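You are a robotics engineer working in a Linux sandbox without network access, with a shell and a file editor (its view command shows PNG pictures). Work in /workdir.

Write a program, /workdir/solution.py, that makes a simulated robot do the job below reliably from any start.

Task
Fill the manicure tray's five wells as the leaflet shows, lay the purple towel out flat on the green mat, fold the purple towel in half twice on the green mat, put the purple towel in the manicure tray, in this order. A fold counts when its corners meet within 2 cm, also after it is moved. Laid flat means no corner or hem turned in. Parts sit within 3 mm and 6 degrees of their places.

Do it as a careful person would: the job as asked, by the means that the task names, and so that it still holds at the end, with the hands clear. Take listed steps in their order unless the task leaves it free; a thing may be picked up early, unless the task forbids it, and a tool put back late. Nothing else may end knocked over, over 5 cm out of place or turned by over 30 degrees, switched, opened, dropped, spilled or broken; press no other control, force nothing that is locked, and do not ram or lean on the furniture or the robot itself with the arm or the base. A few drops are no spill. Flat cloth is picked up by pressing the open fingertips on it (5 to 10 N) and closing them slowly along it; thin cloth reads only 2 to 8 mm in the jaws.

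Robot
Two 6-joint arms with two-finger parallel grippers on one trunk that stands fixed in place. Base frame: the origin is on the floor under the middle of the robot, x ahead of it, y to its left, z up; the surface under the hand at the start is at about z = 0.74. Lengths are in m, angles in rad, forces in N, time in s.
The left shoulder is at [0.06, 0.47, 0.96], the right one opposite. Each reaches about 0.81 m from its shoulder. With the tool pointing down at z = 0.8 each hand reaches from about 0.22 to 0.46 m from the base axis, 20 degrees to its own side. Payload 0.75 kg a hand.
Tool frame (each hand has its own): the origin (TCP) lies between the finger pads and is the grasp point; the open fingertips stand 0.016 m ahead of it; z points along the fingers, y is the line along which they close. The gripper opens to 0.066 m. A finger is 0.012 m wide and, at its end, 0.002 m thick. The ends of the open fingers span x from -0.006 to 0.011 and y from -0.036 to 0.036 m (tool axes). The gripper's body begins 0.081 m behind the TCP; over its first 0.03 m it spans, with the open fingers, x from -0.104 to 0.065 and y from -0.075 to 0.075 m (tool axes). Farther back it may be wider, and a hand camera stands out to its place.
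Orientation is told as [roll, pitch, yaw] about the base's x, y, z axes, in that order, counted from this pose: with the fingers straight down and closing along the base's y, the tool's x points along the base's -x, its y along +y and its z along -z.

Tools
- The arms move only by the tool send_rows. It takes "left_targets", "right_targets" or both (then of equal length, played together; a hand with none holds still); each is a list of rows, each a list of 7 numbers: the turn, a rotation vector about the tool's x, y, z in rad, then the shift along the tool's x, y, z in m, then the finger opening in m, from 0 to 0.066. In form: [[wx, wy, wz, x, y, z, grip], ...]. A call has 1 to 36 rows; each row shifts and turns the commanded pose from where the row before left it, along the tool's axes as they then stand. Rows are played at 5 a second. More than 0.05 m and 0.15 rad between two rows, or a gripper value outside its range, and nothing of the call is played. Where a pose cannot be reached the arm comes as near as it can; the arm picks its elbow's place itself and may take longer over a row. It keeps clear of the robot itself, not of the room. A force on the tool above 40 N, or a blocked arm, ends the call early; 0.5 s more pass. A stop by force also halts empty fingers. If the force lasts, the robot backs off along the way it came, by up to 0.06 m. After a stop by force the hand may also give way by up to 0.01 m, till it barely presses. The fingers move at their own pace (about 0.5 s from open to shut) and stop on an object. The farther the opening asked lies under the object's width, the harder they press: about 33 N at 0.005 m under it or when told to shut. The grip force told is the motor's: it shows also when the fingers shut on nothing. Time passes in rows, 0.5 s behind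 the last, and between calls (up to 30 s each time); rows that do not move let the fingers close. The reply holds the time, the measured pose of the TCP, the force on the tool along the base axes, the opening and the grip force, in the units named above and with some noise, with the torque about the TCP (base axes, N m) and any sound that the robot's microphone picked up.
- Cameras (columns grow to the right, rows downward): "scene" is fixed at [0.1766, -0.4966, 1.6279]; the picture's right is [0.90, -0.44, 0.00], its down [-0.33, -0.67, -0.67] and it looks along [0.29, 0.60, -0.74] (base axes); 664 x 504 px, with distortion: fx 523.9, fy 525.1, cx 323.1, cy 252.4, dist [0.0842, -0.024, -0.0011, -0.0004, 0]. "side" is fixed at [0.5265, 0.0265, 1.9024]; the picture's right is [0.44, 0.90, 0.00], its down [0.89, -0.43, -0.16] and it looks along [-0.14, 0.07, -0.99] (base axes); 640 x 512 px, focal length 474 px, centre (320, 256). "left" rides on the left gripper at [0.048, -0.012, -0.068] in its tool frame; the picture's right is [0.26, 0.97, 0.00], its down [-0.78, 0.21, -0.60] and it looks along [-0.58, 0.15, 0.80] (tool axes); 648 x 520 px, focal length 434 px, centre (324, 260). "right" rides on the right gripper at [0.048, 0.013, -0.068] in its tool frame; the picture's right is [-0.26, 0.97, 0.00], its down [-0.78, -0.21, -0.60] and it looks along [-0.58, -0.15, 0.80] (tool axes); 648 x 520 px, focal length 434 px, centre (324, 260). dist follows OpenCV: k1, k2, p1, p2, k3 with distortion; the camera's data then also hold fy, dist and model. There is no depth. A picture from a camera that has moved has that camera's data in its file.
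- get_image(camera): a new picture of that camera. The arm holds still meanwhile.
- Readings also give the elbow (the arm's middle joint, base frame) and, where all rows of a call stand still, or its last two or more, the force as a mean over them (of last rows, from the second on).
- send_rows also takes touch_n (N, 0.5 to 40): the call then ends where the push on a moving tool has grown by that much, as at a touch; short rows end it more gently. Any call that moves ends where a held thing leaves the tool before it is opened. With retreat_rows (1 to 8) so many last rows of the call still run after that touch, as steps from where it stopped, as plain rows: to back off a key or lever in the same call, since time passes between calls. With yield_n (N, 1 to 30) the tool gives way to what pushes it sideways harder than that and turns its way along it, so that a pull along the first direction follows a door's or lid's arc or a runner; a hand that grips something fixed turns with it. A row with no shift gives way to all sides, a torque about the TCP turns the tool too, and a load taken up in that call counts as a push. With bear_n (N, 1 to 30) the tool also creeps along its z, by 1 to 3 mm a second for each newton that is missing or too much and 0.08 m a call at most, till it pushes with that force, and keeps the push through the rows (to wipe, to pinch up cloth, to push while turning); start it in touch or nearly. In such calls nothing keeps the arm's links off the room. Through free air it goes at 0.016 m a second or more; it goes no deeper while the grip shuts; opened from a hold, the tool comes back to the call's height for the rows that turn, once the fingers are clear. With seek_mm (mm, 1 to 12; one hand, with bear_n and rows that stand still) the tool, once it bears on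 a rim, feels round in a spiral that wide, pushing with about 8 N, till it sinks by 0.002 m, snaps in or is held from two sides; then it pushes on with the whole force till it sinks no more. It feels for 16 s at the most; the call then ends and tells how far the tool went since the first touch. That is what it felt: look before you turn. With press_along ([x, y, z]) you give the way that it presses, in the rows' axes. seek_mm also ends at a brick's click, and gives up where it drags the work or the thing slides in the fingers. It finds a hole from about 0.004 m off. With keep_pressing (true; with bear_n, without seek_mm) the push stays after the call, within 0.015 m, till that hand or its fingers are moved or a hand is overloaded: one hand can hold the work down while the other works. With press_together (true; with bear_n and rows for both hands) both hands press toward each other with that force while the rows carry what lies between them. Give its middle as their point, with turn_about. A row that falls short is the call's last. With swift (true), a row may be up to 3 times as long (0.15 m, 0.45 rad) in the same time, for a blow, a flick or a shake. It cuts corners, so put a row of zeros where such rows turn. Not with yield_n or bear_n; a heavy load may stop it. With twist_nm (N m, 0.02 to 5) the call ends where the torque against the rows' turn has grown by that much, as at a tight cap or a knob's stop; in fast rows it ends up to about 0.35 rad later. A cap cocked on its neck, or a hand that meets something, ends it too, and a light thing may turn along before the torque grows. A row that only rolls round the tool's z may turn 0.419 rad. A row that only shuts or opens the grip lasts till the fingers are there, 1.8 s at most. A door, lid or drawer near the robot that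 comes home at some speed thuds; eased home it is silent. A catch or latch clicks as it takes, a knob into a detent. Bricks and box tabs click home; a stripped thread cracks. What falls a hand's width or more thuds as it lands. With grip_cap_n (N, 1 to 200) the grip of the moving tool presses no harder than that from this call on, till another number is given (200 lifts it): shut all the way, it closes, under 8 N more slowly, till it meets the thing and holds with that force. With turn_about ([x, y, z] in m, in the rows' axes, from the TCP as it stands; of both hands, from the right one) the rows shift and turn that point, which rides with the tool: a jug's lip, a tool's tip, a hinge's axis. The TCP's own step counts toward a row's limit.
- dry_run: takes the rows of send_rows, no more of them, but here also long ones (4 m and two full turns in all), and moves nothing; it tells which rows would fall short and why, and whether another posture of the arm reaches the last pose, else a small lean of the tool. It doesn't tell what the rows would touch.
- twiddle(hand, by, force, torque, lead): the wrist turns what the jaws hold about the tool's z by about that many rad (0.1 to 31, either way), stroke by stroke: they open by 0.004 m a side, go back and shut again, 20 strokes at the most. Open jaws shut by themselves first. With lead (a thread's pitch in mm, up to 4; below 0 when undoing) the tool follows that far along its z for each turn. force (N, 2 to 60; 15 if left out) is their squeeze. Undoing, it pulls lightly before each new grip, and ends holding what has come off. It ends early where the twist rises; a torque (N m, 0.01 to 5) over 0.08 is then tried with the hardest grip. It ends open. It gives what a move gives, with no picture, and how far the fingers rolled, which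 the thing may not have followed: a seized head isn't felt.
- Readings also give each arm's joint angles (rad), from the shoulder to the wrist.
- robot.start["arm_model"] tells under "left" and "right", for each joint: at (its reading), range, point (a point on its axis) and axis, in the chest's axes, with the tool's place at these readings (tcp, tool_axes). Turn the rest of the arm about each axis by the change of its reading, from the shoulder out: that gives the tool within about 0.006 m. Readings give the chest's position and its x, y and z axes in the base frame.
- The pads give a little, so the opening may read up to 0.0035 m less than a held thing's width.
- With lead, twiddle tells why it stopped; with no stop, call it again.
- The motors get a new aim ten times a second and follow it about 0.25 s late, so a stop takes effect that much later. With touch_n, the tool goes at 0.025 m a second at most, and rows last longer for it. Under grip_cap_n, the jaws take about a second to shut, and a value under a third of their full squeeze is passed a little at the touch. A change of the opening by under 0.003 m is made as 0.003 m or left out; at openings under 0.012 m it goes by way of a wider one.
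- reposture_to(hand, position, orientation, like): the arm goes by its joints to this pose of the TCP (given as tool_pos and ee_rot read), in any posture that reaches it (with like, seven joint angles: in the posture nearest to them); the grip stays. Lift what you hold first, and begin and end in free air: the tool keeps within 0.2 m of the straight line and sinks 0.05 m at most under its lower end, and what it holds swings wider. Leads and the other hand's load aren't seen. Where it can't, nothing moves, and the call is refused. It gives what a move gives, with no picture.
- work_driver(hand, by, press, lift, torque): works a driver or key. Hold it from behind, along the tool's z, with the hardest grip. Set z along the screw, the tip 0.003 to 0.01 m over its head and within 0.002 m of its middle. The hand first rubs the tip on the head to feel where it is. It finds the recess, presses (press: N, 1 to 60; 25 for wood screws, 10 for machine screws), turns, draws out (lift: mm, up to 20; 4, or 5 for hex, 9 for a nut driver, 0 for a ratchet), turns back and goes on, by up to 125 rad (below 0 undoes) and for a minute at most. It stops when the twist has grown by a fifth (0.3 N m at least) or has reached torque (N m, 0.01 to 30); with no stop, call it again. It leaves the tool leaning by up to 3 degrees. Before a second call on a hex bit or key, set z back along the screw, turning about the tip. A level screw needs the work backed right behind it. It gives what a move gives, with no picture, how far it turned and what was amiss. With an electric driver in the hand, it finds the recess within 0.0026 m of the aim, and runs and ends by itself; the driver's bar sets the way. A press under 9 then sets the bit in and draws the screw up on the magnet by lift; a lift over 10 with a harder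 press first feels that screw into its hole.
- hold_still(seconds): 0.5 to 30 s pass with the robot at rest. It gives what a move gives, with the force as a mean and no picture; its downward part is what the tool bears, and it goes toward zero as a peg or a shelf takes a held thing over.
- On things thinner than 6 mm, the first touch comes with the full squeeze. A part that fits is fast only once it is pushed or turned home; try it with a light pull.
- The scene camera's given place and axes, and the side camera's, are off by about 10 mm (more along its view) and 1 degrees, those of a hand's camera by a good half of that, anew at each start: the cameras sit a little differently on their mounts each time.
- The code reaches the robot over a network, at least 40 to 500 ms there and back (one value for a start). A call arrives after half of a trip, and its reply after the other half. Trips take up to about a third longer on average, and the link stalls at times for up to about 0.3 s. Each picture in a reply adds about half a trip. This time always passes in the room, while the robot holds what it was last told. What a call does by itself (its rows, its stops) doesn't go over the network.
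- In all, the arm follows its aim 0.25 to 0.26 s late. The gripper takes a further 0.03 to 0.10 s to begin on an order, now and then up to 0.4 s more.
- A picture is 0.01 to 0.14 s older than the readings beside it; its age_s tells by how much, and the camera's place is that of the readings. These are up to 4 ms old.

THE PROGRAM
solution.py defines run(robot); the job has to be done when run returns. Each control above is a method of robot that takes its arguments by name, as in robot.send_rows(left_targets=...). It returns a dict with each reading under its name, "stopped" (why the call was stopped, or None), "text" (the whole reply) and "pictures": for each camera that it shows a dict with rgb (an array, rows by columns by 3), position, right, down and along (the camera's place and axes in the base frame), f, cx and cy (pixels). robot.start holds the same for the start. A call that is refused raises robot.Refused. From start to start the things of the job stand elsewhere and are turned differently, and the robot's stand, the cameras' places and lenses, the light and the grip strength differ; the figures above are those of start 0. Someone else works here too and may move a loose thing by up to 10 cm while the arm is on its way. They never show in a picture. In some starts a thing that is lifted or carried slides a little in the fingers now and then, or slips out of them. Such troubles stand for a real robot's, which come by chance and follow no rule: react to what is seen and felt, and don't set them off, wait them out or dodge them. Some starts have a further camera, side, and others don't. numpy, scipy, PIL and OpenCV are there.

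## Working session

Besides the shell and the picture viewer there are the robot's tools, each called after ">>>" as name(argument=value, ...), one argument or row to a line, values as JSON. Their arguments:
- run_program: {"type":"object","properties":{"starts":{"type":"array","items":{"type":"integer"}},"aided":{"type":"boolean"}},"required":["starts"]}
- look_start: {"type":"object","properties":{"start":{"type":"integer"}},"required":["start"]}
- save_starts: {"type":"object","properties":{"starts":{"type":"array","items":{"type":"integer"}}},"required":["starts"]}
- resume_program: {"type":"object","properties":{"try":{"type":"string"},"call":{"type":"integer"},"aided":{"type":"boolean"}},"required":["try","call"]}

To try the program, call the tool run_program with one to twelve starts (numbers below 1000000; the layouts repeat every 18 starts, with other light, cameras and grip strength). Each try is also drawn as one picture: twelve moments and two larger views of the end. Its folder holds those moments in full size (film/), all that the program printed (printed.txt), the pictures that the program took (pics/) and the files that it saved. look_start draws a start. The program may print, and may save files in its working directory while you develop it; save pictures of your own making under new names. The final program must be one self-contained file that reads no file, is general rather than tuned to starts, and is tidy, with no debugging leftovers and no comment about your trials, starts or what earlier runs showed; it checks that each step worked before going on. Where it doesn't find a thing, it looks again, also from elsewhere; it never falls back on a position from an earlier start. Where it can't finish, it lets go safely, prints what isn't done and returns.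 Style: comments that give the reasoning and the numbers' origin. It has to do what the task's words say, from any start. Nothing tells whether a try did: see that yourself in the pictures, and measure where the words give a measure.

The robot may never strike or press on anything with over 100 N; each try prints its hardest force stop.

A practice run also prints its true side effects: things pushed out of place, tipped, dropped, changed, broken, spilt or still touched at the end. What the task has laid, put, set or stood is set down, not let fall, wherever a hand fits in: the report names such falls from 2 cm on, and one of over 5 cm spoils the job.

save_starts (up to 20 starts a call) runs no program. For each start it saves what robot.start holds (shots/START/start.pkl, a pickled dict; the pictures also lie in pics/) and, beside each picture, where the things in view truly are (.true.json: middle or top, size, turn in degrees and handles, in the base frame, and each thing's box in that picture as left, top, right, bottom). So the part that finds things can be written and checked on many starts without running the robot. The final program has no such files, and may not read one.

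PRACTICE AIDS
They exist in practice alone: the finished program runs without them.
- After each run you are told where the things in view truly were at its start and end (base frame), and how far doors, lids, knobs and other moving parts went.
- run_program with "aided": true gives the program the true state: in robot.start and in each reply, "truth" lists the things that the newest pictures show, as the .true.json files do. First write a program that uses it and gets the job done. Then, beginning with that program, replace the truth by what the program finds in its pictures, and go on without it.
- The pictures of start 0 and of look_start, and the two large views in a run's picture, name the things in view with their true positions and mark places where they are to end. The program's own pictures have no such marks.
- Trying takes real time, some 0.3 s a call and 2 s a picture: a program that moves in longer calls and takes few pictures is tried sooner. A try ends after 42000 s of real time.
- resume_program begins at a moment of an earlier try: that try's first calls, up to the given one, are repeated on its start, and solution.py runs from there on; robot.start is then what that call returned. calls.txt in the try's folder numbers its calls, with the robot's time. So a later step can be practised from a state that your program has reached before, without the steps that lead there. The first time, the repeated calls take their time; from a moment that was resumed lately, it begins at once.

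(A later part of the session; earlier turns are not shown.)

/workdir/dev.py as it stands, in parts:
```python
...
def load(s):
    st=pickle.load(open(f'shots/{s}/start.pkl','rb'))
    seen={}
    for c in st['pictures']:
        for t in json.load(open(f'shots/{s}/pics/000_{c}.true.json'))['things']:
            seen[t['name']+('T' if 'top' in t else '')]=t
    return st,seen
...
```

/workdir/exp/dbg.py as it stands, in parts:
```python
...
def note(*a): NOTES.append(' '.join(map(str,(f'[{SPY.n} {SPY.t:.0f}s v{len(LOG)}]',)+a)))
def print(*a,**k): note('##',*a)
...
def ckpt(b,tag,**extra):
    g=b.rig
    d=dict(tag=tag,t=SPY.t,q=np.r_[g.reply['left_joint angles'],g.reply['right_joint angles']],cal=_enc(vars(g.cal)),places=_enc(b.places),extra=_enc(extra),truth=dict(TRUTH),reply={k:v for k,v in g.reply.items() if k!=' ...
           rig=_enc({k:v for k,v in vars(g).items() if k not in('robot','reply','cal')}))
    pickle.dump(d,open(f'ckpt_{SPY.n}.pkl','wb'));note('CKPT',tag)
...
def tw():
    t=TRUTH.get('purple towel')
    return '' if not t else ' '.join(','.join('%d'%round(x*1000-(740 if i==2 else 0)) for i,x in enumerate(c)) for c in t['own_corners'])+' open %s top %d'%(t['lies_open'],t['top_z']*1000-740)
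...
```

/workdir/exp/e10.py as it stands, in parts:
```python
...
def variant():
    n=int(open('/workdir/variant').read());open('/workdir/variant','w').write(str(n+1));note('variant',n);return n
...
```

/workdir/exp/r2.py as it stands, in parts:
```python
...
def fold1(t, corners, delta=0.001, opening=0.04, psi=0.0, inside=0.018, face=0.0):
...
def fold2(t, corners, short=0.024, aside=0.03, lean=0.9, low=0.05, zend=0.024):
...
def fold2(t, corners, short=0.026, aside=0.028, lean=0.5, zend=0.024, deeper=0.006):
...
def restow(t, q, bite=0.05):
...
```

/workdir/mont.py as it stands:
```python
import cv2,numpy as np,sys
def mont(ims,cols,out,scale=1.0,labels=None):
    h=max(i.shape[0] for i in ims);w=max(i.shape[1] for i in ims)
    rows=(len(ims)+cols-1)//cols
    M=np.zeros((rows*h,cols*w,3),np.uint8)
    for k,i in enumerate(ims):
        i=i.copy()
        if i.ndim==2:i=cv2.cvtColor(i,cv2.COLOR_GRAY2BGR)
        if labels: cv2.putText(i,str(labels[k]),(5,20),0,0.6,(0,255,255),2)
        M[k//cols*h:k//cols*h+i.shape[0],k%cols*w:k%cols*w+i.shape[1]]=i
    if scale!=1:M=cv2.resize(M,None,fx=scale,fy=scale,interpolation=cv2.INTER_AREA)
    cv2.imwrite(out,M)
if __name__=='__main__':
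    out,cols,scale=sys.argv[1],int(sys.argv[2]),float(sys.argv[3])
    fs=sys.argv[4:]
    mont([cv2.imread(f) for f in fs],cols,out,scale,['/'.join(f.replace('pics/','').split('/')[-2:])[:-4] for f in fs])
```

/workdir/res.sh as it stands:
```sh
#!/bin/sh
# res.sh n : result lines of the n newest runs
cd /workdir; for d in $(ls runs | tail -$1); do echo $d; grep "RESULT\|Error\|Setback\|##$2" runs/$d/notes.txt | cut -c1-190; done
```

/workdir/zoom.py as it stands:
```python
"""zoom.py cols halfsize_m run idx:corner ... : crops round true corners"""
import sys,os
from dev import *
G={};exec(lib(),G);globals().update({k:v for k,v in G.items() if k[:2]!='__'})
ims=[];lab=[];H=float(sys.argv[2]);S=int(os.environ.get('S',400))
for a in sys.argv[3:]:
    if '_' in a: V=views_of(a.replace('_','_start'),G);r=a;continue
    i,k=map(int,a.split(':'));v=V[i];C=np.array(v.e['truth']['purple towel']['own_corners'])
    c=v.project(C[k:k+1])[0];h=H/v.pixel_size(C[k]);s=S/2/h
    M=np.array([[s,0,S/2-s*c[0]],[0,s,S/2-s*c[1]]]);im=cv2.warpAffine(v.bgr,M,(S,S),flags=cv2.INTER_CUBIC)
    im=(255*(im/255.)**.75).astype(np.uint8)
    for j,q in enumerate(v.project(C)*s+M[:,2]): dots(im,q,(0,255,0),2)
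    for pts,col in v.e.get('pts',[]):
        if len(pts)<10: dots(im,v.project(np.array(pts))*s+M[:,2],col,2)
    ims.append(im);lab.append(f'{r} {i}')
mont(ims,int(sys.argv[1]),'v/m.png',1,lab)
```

View /workdir/v/m.png

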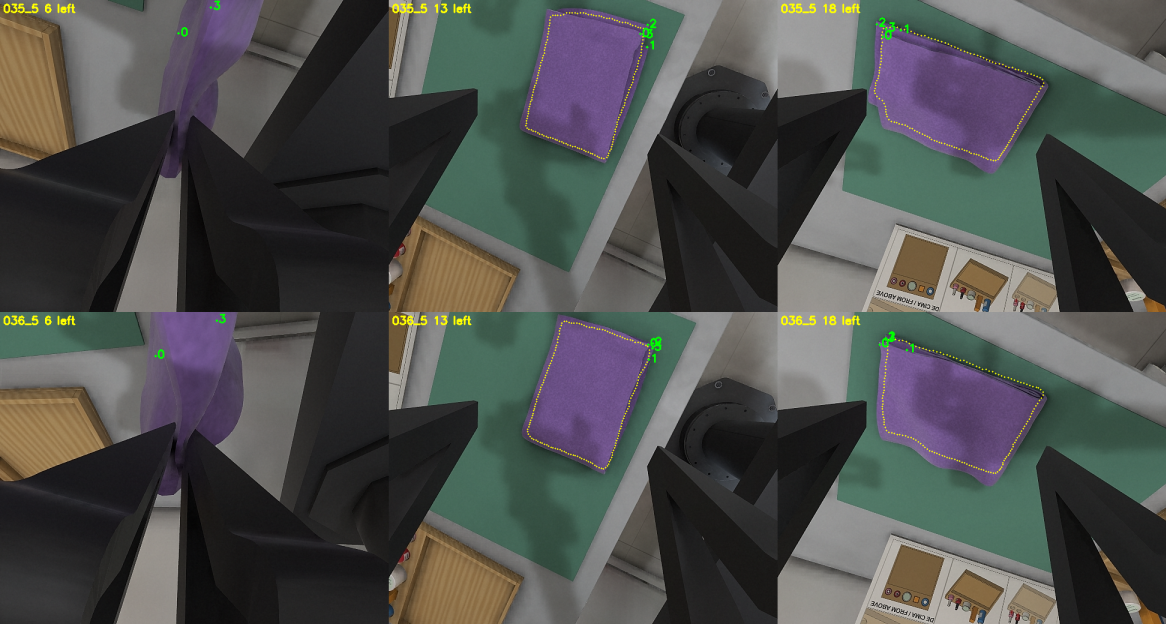

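```bash
cd /workdir && cat > exp/go.py <<'EOF'
n=variant()
q=fold1(t,q,**[dict(psi=-0.2,inside=0.02),dict(psi=0,inside=.02,face=.4)][n])
note('RESULT fold1',tw());ckpt(b,'f2',q=q)
q=fold2(t,q);ckpt(b,'f3',q=q)
q=restow(t,q)
EOF
echo 0 > variant
```

```text
(no output)
```

>>> resume_program(
  try="013_start5",
  call=370,
  aided=true,
)

```text
start 5: the program ran to its end; ended at 714 s after 65 calls; force stops 0; side effects: none; picture: runs/037_start5/film.png
truly, at the start (base frame, m): manicure tray middle [0.559, 0.52, 0.751], turned -3.0 degrees; red polish bottle middle [0.359, 0.629, 0.775], turned 39.0 degrees; remover bottle middle [0.343, 0.471, 0.789], turned -26.0 degrees; cuticle cream jar middle [0.32, 0.401, 0.76], turned 110.0 degrees; pink polish bottle middle [0.371, -0.231, 0.775], turned -52.0 degrees; nail buffer block middle [0.407, -0.166, 0.785], turned -103.0 degrees; purple towel middle [0.572, -0.206, 0.761], its own corners [[0.533, -0.09, 0.76], [0.516, -0.24, 0.743], [0.626, -0.323, 0.743], [0.591, -0.155, 0.783]], 26% lying open; green mat top [0.511, 0.12, 0.743], turned 90.0 degrees; manicure tray top [0.528, 0.521, 0.746], turned 87.0 degrees
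truly, at the end (base frame, m): manicure tray middle [0.557, 0.519, 0.751], turned -2.0 degrees; red polish bottle middle [0.658, 0.458, 0.783], turned -94.0 degrees; remover bottle middle [0.665, 0.614, 0.797], turned -93.0 degrees; cuticle cream jar middle [0.661, 0.512, 0.768], turned -13.0 degrees; pink polish bottle middle [0.656, 0.411, 0.783], turned -93.0 degrees; nail buffer block middle [0.663, 0.565, 0.793], turned -90.0 degrees; purple towel middle [0.416, 0.023, 0.755], its own corners [[0.356, -0.072, 0.764], [0.354, -0.062, 0.746], [0.341, -0.074, 0.751], [0.365, -0.086, 0.756]], 27% lying open; green mat top [0.511, 0.12, 0.743], turned 90.0 degrees; manicure tray top [0.526, 0.521, 0.746], turned 88.0 degrees
[65 713s v20] end real 291 cpu 8 MB 204
```

>>> resume_program(
  try="013_start5",
  call=370,
  aided=true,
)

```text
start 5: the program ran to its end; ended at 714 s after 65 calls; force stops 0; side effects: none; picture: runs/038_start5/film.png
truly, at the start (base frame, m): manicure tray middle [0.559, 0.52, 0.751], turned -3.0 degrees; red polish bottle middle [0.359, 0.629, 0.775], turned 39.0 degrees; remover bottle middle [0.343, 0.471, 0.789], turned -26.0 degrees; cuticle cream jar middle [0.32, 0.401, 0.76], turned 110.0 degrees; pink polish bottle middle [0.371, -0.231, 0.775], turned -52.0 degrees; nail buffer block middle [0.407, -0.166, 0.785], turned -103.0 degrees; purple towel middle [0.572, -0.206, 0.761], its own corners [[0.533, -0.09, 0.76], [0.516, -0.24, 0.743], [0.626, -0.323, 0.743], [0.591, -0.155, 0.783]], 26% lying open; green mat top [0.511, 0.12, 0.743], turned 90.0 degrees; manicure tray top [0.528, 0.521, 0.746], turned 87.0 degrees
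truly, at the end (base frame, m): manicure tray middle [0.557, 0.519, 0.751], turned -2.0 degrees; red polish bottle middle [0.658, 0.458, 0.783], turned -94.0 degrees; remover bottle middle [0.665, 0.614, 0.797], turned -93.0 degrees; cuticle cream jar middle [0.661, 0.512, 0.768], turned -13.0 degrees; pink polish bottle middle [0.656, 0.411, 0.783], turned -93.0 degrees; nail buffer block middle [0.663, 0.565, 0.793], turned -90.0 degrees; purple towel middle [0.418, 0.021, 0.755], its own corners [[0.351, -0.07, 0.766], [0.345, -0.061, 0.747], [0.341, -0.071, 0.754], [0.36, -0.084, 0.752]], 28% lying open; green mat top [0.511, 0.12, 0.743], turned 90.0 degrees; manicure tray top [0.526, 0.521, 0.746], turned 88.0 degrees
[65 714s v20] end real 317 cpu 7 MB 203
```

```bash
cd /workdir && ./res.sh 2 "\| top l\| hung\| shut"; python3 zoom.py 4 0.04 037_5 13:1 14:1 18:1 19:1 038_5 13:1 14:1 18:1 19:1
```

```text
037_start5
[13 606s v6]    shut l w4.8 nip[507 283   7] miss[ -5   2 -12] r w4.2 nip[493 -56   6] miss[ -5  -5 -14] 
[16 613s v7]    hung l w4.1 nip[254 307 179] r w4.0 nip[252 -41 167] 272,335,46 283,-55,37 216,-61,39 245,327,48 open 0.14 top 190
[26 633s v11] RESULT fold1 349,331,9 357,-63,9 351,-69,18 349,323,13 open 0.51 top 18
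[32 649s v11]    shut l w8.1 nip[380 294   7] miss[-5 -5 -7] 
[35 655s v12]    top l w6.6 nip[400 156 172] 374,158,195 354,-59,9 348,-65,18 378,152,201 open 0.33 top 201
[45 673s v15] RESULT fold2 spread 23 [ 2  7 28] [-3  6  8] [-9  0 16] [ 11 -12  23] turn 0
[51 690s v15]    shut l w8.3 nip[374 -40  11] miss[  5  15 -12] 
[55 695s v17]    hung l w7.8 nip[475 111 229] 484,113,261 476,112,234 476,111,249 495,97,264 open 0.12 top 264
[65 713s v20] RESULT stow spread 27 [ 2  1 24] [ 0 11  6] [-13   0  11] [ 11 -13  16] turn 0
038_start5
[13 604s v6]    shut l w3.9 nip[508 282   7] miss[ -5   3 -12] r w3.8 nip[493 -56   6] miss[ -5  -5 -14] 
[16 610s v7]    hung l w3.5 nip[253 307 181] r w3.6 nip[254 -40 169] 258,332,47 288,-56,41 250,-62,35 246,330,50 open 0.11 top 192
[26 631s v11] RESULT fold1 353,328,9 360,-65,10 352,-68,17 352,324,14 open 0.5 top 29
[32 647s v11]    shut l w8.6 nip[383 292   7] miss[-5 -5 -7] 
[35 652s v12]    top l w6.4 nip[408 155 170] 382,162,191 357,-58,10 348,-61,17 386,153,201 open 0.32 top 201
[45 671s v15] RESULT fold2 spread 24 [ 3  6 25] [-1  5  9] [-9  3 15] [  8 -13  19] turn 2
[51 690s v15]    shut l w9.5 nip[373 -39  11] miss[  7  14 -12] 
[55 696s v17]    hung l w8.5 nip[479 112 229] 486,114,262 481,111,235 476,114,251 495,95,250 open 0.12 top 262
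[65 714s v20] RESULT stow spread 27 [ 2  1 26] [-4 11  7] [-8  1 14] [ 11 -13  12] turn 1
```

View /workdir/v/m.png

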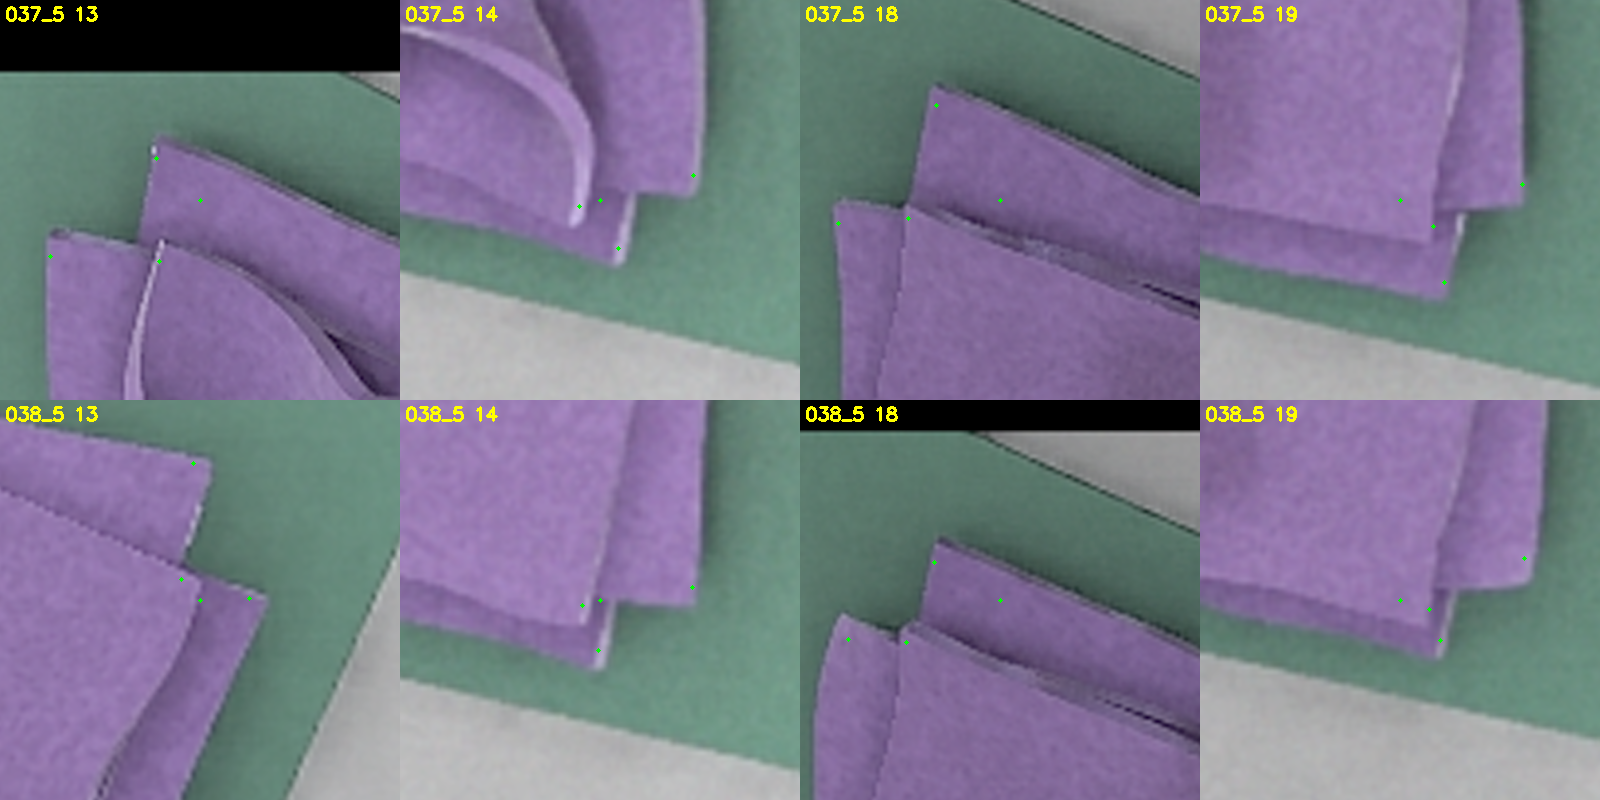

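```bash
cd /workdir && cat > exp/go.py <<'EOF'
n=variant()
q=fold1(t,q,**[dict(psi=-0.2,inside=0.025,opening=.05),dict(psi=-0.35,inside=.025,opening=.048),dict(psi=-0.5,inside=.025,opening=.036)][n])
note('RESULT fold1',tw());ckpt(b,'f2',q=q)
EOF
echo 0 > variant; python3 - <<'EOF'
from dev import *
for s in range(18):
    st,T=load(s);print(s,T['green matT']['top'][:2],T['manicure tray']['centre'][:2],T['manicure tray']['yaw'],list(st['pictures']),end=' | ' if s%2==0 else '\n')
EOF
```

```text
0 [0.461, 0.17] [0.509, 0.556] 1.0 ['scene', 'right', 'left', 'side'] | 1 [0.511, 0.12] [0.589, 0.523] -87.0 ['scene', 'right', 'left', 'side']
2 [0.561, 0.07] [0.6, 0.46] 2.0 ['scene', 'right', 'left', 'side'] | 3 [0.561, 0.07] [0.649, 0.455] 0.0 ['scene', 'right', 'left', 'side']
4 [0.511, 0.12] [0.643, 0.522] 1.0 ['scene', 'right', 'left', 'side'] | 5 [0.511, 0.12] [0.559, 0.52] -3.0 ['scene', 'right', 'left', 'side']
6 [0.461, 0.07] [0.542, 0.47] -5.0 ['scene', 'right', 'left', 'side'] | 7 [0.461, 0.07] [0.541, 0.471] -14.0 ['scene', 'right', 'left', 'side']
8 [0.511, 0.12] [0.641, 0.512] 1.0 ['scene', 'right', 'left', 'side'] | 9 [0.511, 0.07] [0.643, 0.477] 88.0 ['scene', 'right', 'left', 'side']
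10 [0.511, 0.12] [0.6, 0.519] 5.0 ['scene', 'right', 'left', 'side'] | 11 [0.561, 0.07] [0.605, 0.463] 6.0 ['scene', 'right', 'left', 'side']
12 [0.511, 0.12] [0.646, 0.513] 93.0 ['scene', 'right', 'left', 'side'] | 13 [0.461, 0.07] [0.521, 0.48] -82.0 ['scene', 'right', 'left', 'side']
14 [0.561, 0.07] [0.622, 0.486] -1.0 ['scene', 'right', 'left', 'side'] | 15 [0.461, 0.07] [0.522, 0.473] 172.0 ['scene', 'right', 'left', 'side']
16 [0.511, 0.07] [0.585, 0.473] -15.0 ['scene', 'right', 'left', 'side'] | 17 [0.461, 0.07] [0.526, 0.468] 2.0 ['scene', 'right', 'left', 'side']
```

>>> resume_program(
  try="013_start5",
  call=370,
  aided=true,
)

```text
start 5: the program ran to its end; ended at 635 s after 26 calls; force stops 0; side effects: none; picture: runs/039_start5/film.png
truly, at the start (base frame, m): manicure tray middle [0.559, 0.52, 0.751], turned -3.0 degrees; red polish bottle middle [0.359, 0.629, 0.775], turned 39.0 degrees; remover bottle middle [0.343, 0.471, 0.789], turned -26.0 degrees; cuticle cream jar middle [0.32, 0.401, 0.76], turned 110.0 degrees; pink polish bottle middle [0.371, -0.231, 0.775], turned -52.0 degrees; nail buffer block middle [0.407, -0.166, 0.785], turned -103.0 degrees; purple towel middle [0.572, -0.206, 0.761], its own corners [[0.533, -0.09, 0.76], [0.516, -0.24, 0.743], [0.626, -0.323, 0.743], [0.591, -0.155, 0.783]], 26% lying open; green mat top [0.511, 0.12, 0.743], turned 90.0 degrees; manicure tray top [0.528, 0.521, 0.746], turned 87.0 degrees
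truly, at the end (base frame, m): manicure tray middle [0.557, 0.519, 0.751], turned -2.0 degrees; red polish bottle middle [0.658, 0.458, 0.783], turned -94.0 degrees; remover bottle middle [0.665, 0.614, 0.797], turned -93.0 degrees; cuticle cream jar middle [0.661, 0.512, 0.768], turned -13.0 degrees; pink polish bottle middle [0.656, 0.411, 0.783], turned -93.0 degrees; nail buffer block middle [0.663, 0.565, 0.793], turned -90.0 degrees; purple towel middle [0.42, 0.134, 0.749], its own corners [[0.367, 0.337, 0.75], [0.359, -0.056, 0.747], [0.353, -0.069, 0.759], [0.351, 0.323, 0.75]], 51% lying open; green mat top [0.511, 0.12, 0.743], turned 90.0 degrees; manicure tray top [0.526, 0.521, 0.746], turned 88.0 degrees
[26 635s v11] end real 117 cpu 4 MB 204
```

>>> resume_program(
  try="013_start5",
  call=370,
  aided=true,
)

```text
start 5: the program ran to its end; ended at 638 s after 29 calls; force stops 0; side effects: none; picture: runs/040_start5/film.png
truly, at the start (base frame, m): manicure tray middle [0.559, 0.52, 0.751], turned -3.0 degrees; red polish bottle middle [0.359, 0.629, 0.775], turned 39.0 degrees; remover bottle middle [0.343, 0.471, 0.789], turned -26.0 degrees; cuticle cream jar middle [0.32, 0.401, 0.76], turned 110.0 degrees; pink polish bottle middle [0.371, -0.231, 0.775], turned -52.0 degrees; nail buffer block middle [0.407, -0.166, 0.785], turned -103.0 degrees; purple towel middle [0.572, -0.206, 0.761], its own corners [[0.533, -0.09, 0.76], [0.516, -0.24, 0.743], [0.626, -0.323, 0.743], [0.591, -0.155, 0.783]], 26% lying open; green mat top [0.511, 0.12, 0.743], turned 90.0 degrees; manicure tray top [0.528, 0.521, 0.746], turned 87.0 degrees
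truly, at the end (base frame, m): manicure tray middle [0.557, 0.519, 0.751], turned -2.0 degrees; red polish bottle middle [0.658, 0.458, 0.783], turned -94.0 degrees; remover bottle middle [0.665, 0.614, 0.797], turned -93.0 degrees; cuticle cream jar middle [0.661, 0.512, 0.768], turned -13.0 degrees; pink polish bottle middle [0.656, 0.411, 0.783], turned -93.0 degrees; nail buffer block middle [0.663, 0.565, 0.793], turned -90.0 degrees; purple towel middle [0.423, 0.127, 0.749], its own corners [[0.354, 0.331, 0.75], [0.361, -0.062, 0.75], [0.378, -0.084, 0.755], [0.35, 0.308, 0.753]], 52% lying open; green mat top [0.511, 0.12, 0.743], turned 90.0 degrees; manicure tray top [0.526, 0.521, 0.746], turned 88.0 degrees; white round bead middle [0.506, -0.49, 0.753], turned -90.0 degrees
[29 638s v13] end real 108 cpu 5 MB 217
```

>>> resume_program(
  try="013_start5",
  call=370,
  aided=true,
)

```text
start 5: the program ran to its end; ended at 635 s after 27 calls; force stops 0; side effects: none; picture: runs/041_start5/film.png
truly, at the start (base frame, m): manicure tray middle [0.559, 0.52, 0.751], turned -3.0 degrees; red polish bottle middle [0.359, 0.629, 0.775], turned 39.0 degrees; remover bottle middle [0.343, 0.471, 0.789], turned -26.0 degrees; cuticle cream jar middle [0.32, 0.401, 0.76], turned 110.0 degrees; pink polish bottle middle [0.371, -0.231, 0.775], turned -52.0 degrees; nail buffer block middle [0.407, -0.166, 0.785], turned -103.0 degrees; purple towel middle [0.572, -0.206, 0.761], its own corners [[0.533, -0.09, 0.76], [0.516, -0.24, 0.743], [0.626, -0.323, 0.743], [0.591, -0.155, 0.783]], 26% lying open; green mat top [0.511, 0.12, 0.743], turned 90.0 degrees; manicure tray top [0.528, 0.521, 0.746], turned 87.0 degrees
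truly, at the end (base frame, m): manicure tray middle [0.557, 0.519, 0.751], turned -2.0 degrees; red polish bottle middle [0.658, 0.458, 0.783], turned -94.0 degrees; remover bottle middle [0.665, 0.614, 0.797], turned -93.0 degrees; cuticle cream jar middle [0.661, 0.512, 0.768], turned -13.0 degrees; pink polish bottle middle [0.656, 0.411, 0.783], turned -93.0 degrees; nail buffer block middle [0.663, 0.565, 0.793], turned -90.0 degrees; purple towel middle [0.415, 0.13, 0.749], its own corners [[0.35, 0.333, 0.75], [0.359, -0.061, 0.747], [0.355, -0.076, 0.757], [0.347, 0.318, 0.752]], 51% lying open; green mat top [0.511, 0.12, 0.743], turned 90.0 degrees; manicure tray top [0.526, 0.521, 0.746], turned 88.0 degrees; white round bead middle [0.506, -0.49, 0.753], turned -90.0 degrees; gold flat bead middle [0.556, -0.49, 0.75], turned -90.0 degrees
[27 635s v11] end real 109 cpu 5 MB 204
```

```bash
cd /workdir && ./res.sh 3 "\| top l\| hung\| shut"; cat src/b_view.py | sed -n 1,213p
```

```text
039_start5
[13 608s v6]    shut l w6.7 nip[507 278   7] miss[ -5   2 -12] r w4.3 nip[491 -47   6] miss[ -2  -9 -14] 
[16 614s v7]    hung l w4.1 nip[252 301 180] r w4.1 nip[254 -36 166] 265,342,60 278,-48,36 222,-61,37 243,328,48 open 0.12 top 191
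[26 635s v11] RESULT fold1 367,337,10 359,-56,7 353,-69,19 351,323,10 open 0.51 top 22
040_start5
[13 608s v6]    shut l w6.1 nip[507 278   7] miss[ -5   2 -12] r w4.6 nip[494 -50   6] miss[ -6  -6 -13] 
[16 614s v7]    hung l w4.0 nip[251 301 180] r w4.3 nip[254 -35 167] 263,336,47 272,-55,37 236,-75,61 244,314,46 open 0.12 top 191
[29 638s v13] RESULT fold1 354,331,10 361,-62,10 378,-84,15 350,308,13 open 0.52 top 26
041_start5
[13 602s v6]    shut l w4.5 nip[510 281   8] miss[ -7   0 -12] r w4.0 nip[494 -52   6] miss[ -5  -5 -14] 
[16 608s v7]    hung l w4.2 nip[253 301 178] r w3.9 nip[253 -35 168] 266,335,44 265,-53,45 227,-73,49 256,317,42 open 0.17 top 185
[27 635s v11] RESULT fold1 350,333,10 359,-61,7 355,-76,17 347,318,12 open 0.51 top 28


# ======================================================================================
# Pictures
# ======================================================================================

# Hue (middle, half width; degrees) and saturation range of each paint after white balance,
# measured in pictures of the things.
PAINTS = {
    "green": (152, 32, 0.19, 0.60),
    "purple": (268, 24, 0.18, 0.80),
    "wood": (35, 14, 0.27, 0.69),
    "orange": (36, 12, 0.62, 1.00),
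    "mint": (135, 45, 0.045, 0.16),
    "blue": (209, 14, 0.36, 1.00),
    "red": (355, 11, 0.52, 1.00),
    "pink": (338, 16, 0.19, 0.52),
}


def sample(image, pixels):
    """Bilinear values of an image at [..., (column, row)]."""
    pixels = np.asarray(pixels, float)
    where = [pixels[..., 1].ravel(), pixels[..., 0].ravel()]
    planes = [image] if image.ndim == 2 else np.moveaxis(image, 2, 0)
    values = [ndimage.map_coordinates(plane, where, output=float, order=1, mode="nearest") for plane in planes]
    return np.stack(values, -1).reshape(pixels.shape[:-1] + image.shape[2:])


def disc(radius):
    return cv2.getStructuringElement(cv2.MORPH_ELLIPSE, (2 * radius + 1, 2 * radius + 1))


def grown(mask, radius):
    return cv2.dilate(mask.astype(np.uint8), disc(radius)) > 0


def shrunk(mask, radius):
    return cv2.erode(mask.astype(np.uint8), disc(radius)) > 0


def blobs(mask, least=1):
    """The connected patches of a mask, largest first."""
    _, labels, stats, _ = cv2.connectedComponentsWithStats(mask.astype(np.uint8))
    areas = stats[1:, cv2.CC_STAT_AREA]
    return [labels == i + 1 for i in np.argsort(-areas)[:16] if areas[i] >= least]


def outlines(mask, smooth=2.0):
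    """Each outer contour of a mask as smoothed points with their outward normals."""
    found = []
    for contour in cv2.findContours(mask.astype(np.uint8), cv2.RETR_EXTERNAL, cv2.CHAIN_APPROX_NONE)[0]:
        if len(contour) >= 12:
            points = ndimage.gaussian_filter1d(contour[:, 0].astype(float), smooth, axis=0, mode="wrap")
            found.append((points, left_of(unit(np.roll(points, -1, 0) - np.roll(points, 1, 0)))))
    return found


def white_gains(rgb, guess):
    """Channel gains that make the grey table and walls neutral; `guess` if too little of them shows."""
    pixels = rgb[::4, ::4].reshape(-1, 3).astype(np.float32) + 0.5
    shares = pixels / pixels.mean(1, keepdims=True)
    # A lamp tints along the red-blue axis only, which rules out the mat and the towel.
    usable = (pixels.min(1) > 70) & (pixels.max(1) < 250) & (np.abs(shares[:, 1] - 1) < 0.06)
    gains = np.array([0.95, 0.99, 1.07], np.float32)
    for spread in (0.22, 0.12):
        grey = usable & (np.ptp(shares * gains, axis=1) < spread)
        if grey.mean() < 0.06:
            return gains if guess is None else guess
        gains = 1 / np.median(shares[grey], axis=0)
    return gains


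class View:
    """One picture, its colours, and the best known pose of the camera that took it."""

    def __init__(self, camera, picture, gains=None):
        self.camera = camera
        axes = np.array([picture["right"], picture["down"], picture["along"]], float).T
        self.told = Pose(picture["position"], Rotation.from_matrix(axes).as_matrix())
        self.pose = self.told
        self.f = float(picture["f"])
        self.focal = np.array([self.f, picture.get("fy", self.f)])
        self.centre = np.array([picture["cx"], picture["cy"]]) - 0.5   # indices count pixel middles
        self.dist = np.array(picture.get("dist", np.zeros(5)), float)
        raw = np.asarray(picture["rgb"], np.uint8)
        self.shape = raw.shape[:2]
        self.gains = white_gains(raw, gains)
        self.rgb = cv2.GaussianBlur(raw.astype(np.float32), (0, 0), 0.7) * (self.gains / 255).astype(np.float32)
        self.hidden = np.zeros(self.shape, bool)   # where the robot itself is in the way
        self.joints = None                         # of the arm that carries the camera
        self.tray = None                           # its frame; it hides the feet of parts in the wells
        self.paints = {}                           # the masks worked out so far
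        self.marks = {}                            # rays along the landmarks' outlines

    @property
    def sat(self):
        return cv2.cvtColor(self.rgb, cv2.COLOR_RGB2HSV)[..., 1]

    @property
    def value(self):
        return cv2.cvtColor(self.rgb, cv2.COLOR_RGB2HSV)[..., 2]

    def paint(self, name):
        if name not in self.paints:
            middle, spread, low, high = PAINTS[name]
            hue, sat, value = cv2.split(cv2.cvtColor(self.rgb, cv2.COLOR_RGB2HSV))
            # The hue of nearly black pixels is noise, hence the bound on the chroma.
            self.paints[name] = ((np.abs(np.abs(hue - middle) - 180) > 180 - spread) & (sat > low) & (sat <= high)
                                 & (sat * value > min(0.045, 0.4 * low)))
        return self.paints[name]

    def pixel_size(self, point):
        return norm(point - self.pose.p) / self.f

    def _bend(self, xy):
        k1, k2, p1, p2, k3 = self.dist
        x, y = xy[..., 0], xy[..., 1]
        r2 = np.minimum(x * x + y * y, 2.0)
        gain = 1 + r2 * (k1 + r2 * (k2 + r2 * k3))
        return np.stack([x * gain + 2 * p1 * x * y + p2 * (r2 + 2 * x * x),
                         y * gain + p1 * (r2 + 2 * y * y) + 2 * p2 * x * y], axis=-1)

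    def project(self, points, pose=None):
        local = (pose or self.pose).inner(points)
        flat = np.clip(local[..., :2] / np.maximum(local[..., 2:], 1e-3), -20, 20)
        return self._bend(flat) * self.focal + self.centre

    def rays(self, pixels):
        """Unit rays through pixels, in the camera's own axes."""
        bent = (np.asarray(pixels, float) - self.centre) / self.focal
        flat = bent
        for _ in range(6 if self.dist.any() else 0):
            flat = flat + bent - self._bend(flat)
        return unit(at_height(flat, 1.0))

    def on_level(self, pixels, z):
        rays = self.rays(pixels) @ self.pose.R.T
        return self.pose.p + rays * (z - self.pose.p[2]) / np.minimum(rays[..., 2:], -1e-3)

    def shows(self, pixels, border=3):
        """Which pixels lie inside the picture and clear of the robot."""
        pixels = np.asarray(pixels, float)
        inside = np.all((pixels >= border) & (pixels <= np.array(self.shape[::-1]) - 1 - border), axis=-1)
        return inside & (sample(self.hidden.view(np.uint8), pixels) == 0)

    def edge_points(self, mask, beyond, most=160):
        """Sub-pixel points of a mask's outline, where the mask `beyond` lies just outside it."""
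        found = outlines(mask)
        if not found:
            return np.zeros((0, 2))
        points, normals = (np.vstack(part) for part in zip(*found))
        keep = self.shows(points - 3 * normals) & self.shows(points + 4 * normals)
        for reach in (4, 6):
            keep &= sample(beyond.view(np.uint8), points + reach * normals) > 0.5
        every = int(keep.sum()) // most + 1
        points, normals = points[keep][::every], normals[keep][::every]
        # The edge lies where the tint is half way from inside to outside. Brightness is left
        # out, since contact shadows darken the ground right beside an edge.
        steps = np.arange(-3.0, 4.01, 0.5)
        colours = sample(self.rgb, points[:, None] + steps[:, None] * normals[:, None])
        tints = colours / (colours.sum(-1, keepdims=True) + 0.02)
        across = (tints[:, 0] - tints[:, -1])[:, None]
        inside = np.clip(((tints - tints[:, -1:]) * across).sum(-1) / ((across ** 2).sum(-1) + 1e-9), 0, 1)
        return points + normals * (steps[0] - 0.25 + 0.5 * inside.sum(1))[:, None]


def box_gap(rays, eye, low, high):
    """Angle by which each ray from `eye` passes outside the outline of a box (all in its axes)."""
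    bounds = np.array([low, high]) - eye
    seen = np.array([bounds[0] > 0, bounds[1] < 0])
    planes = []
    for a, b in ((0, 1), (1, 2), (2, 0)):
        for i in (0, 1):
            for j in (0, 1):
                if seen[i, a] != seen[j, b]:   # an outline edge joins a seen and an unseen face
                    plane = np.zeros(3)
                    plane[a], plane[b] = bounds[j, b], -bounds[i, a]
                    planes.append(plane if plane @ (bounds[0] + bounds[1]) < 0 else -plane)
    if not planes:
        return np.full(len(rays), -1.0)
    return (rays @ unit(planes).T).max(axis=1)


def hull_gap(points, corners):
    """Signed distance of plane points from the convex hull of `corners`; negative inside."""
    ring = corners[cv2.convexHull(corners.astype(np.float32), returnPoints=False)[:, 0]]
    normals = -left_of(unit(np.roll(ring, -1, 0) - ring))
    return (points @ normals.T - (ring * normals).sum(1)).max(axis=-1)


def hull_mask(shape, corners):
    mask = np.zeros(shape, np.uint8)
    cv2.fillConvexPoly(mask, cv2.convexHull(np.round(corners * 8).astype(np.int32)), 1, shift=3)
    return mask > 0


def robust_fit(gaps, guess, spread, scales):
    """Gauss-Newton fit that holds each unknown near its guess and ignores outliers.

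    `gaps` maps the unknowns to errors in pixels, `spread` is how far each unknown may be off,
    and `scales` gives, round by round, the error beyond which a point stops counting.
    """
    guess, spread = np.asarray(guess, float), np.asarray(spread, float)
    off = np.zeros(len(guess))
    for scale in scales:
        x = guess + off * spread
        errors = gaps(x)
        slopes = np.array([(gaps(x + step) - errors) / 1e-3 for step in np.diag(spread * 1e-3)])
        weighted = slopes / (1 + (errors / scale) ** 2) ** 2
        off -= np.linalg.solve(weighted @ slopes.T + np.eye(len(x)), weighted @ errors + off)
    x = guess + off * spread
    return x, gaps(x)
```

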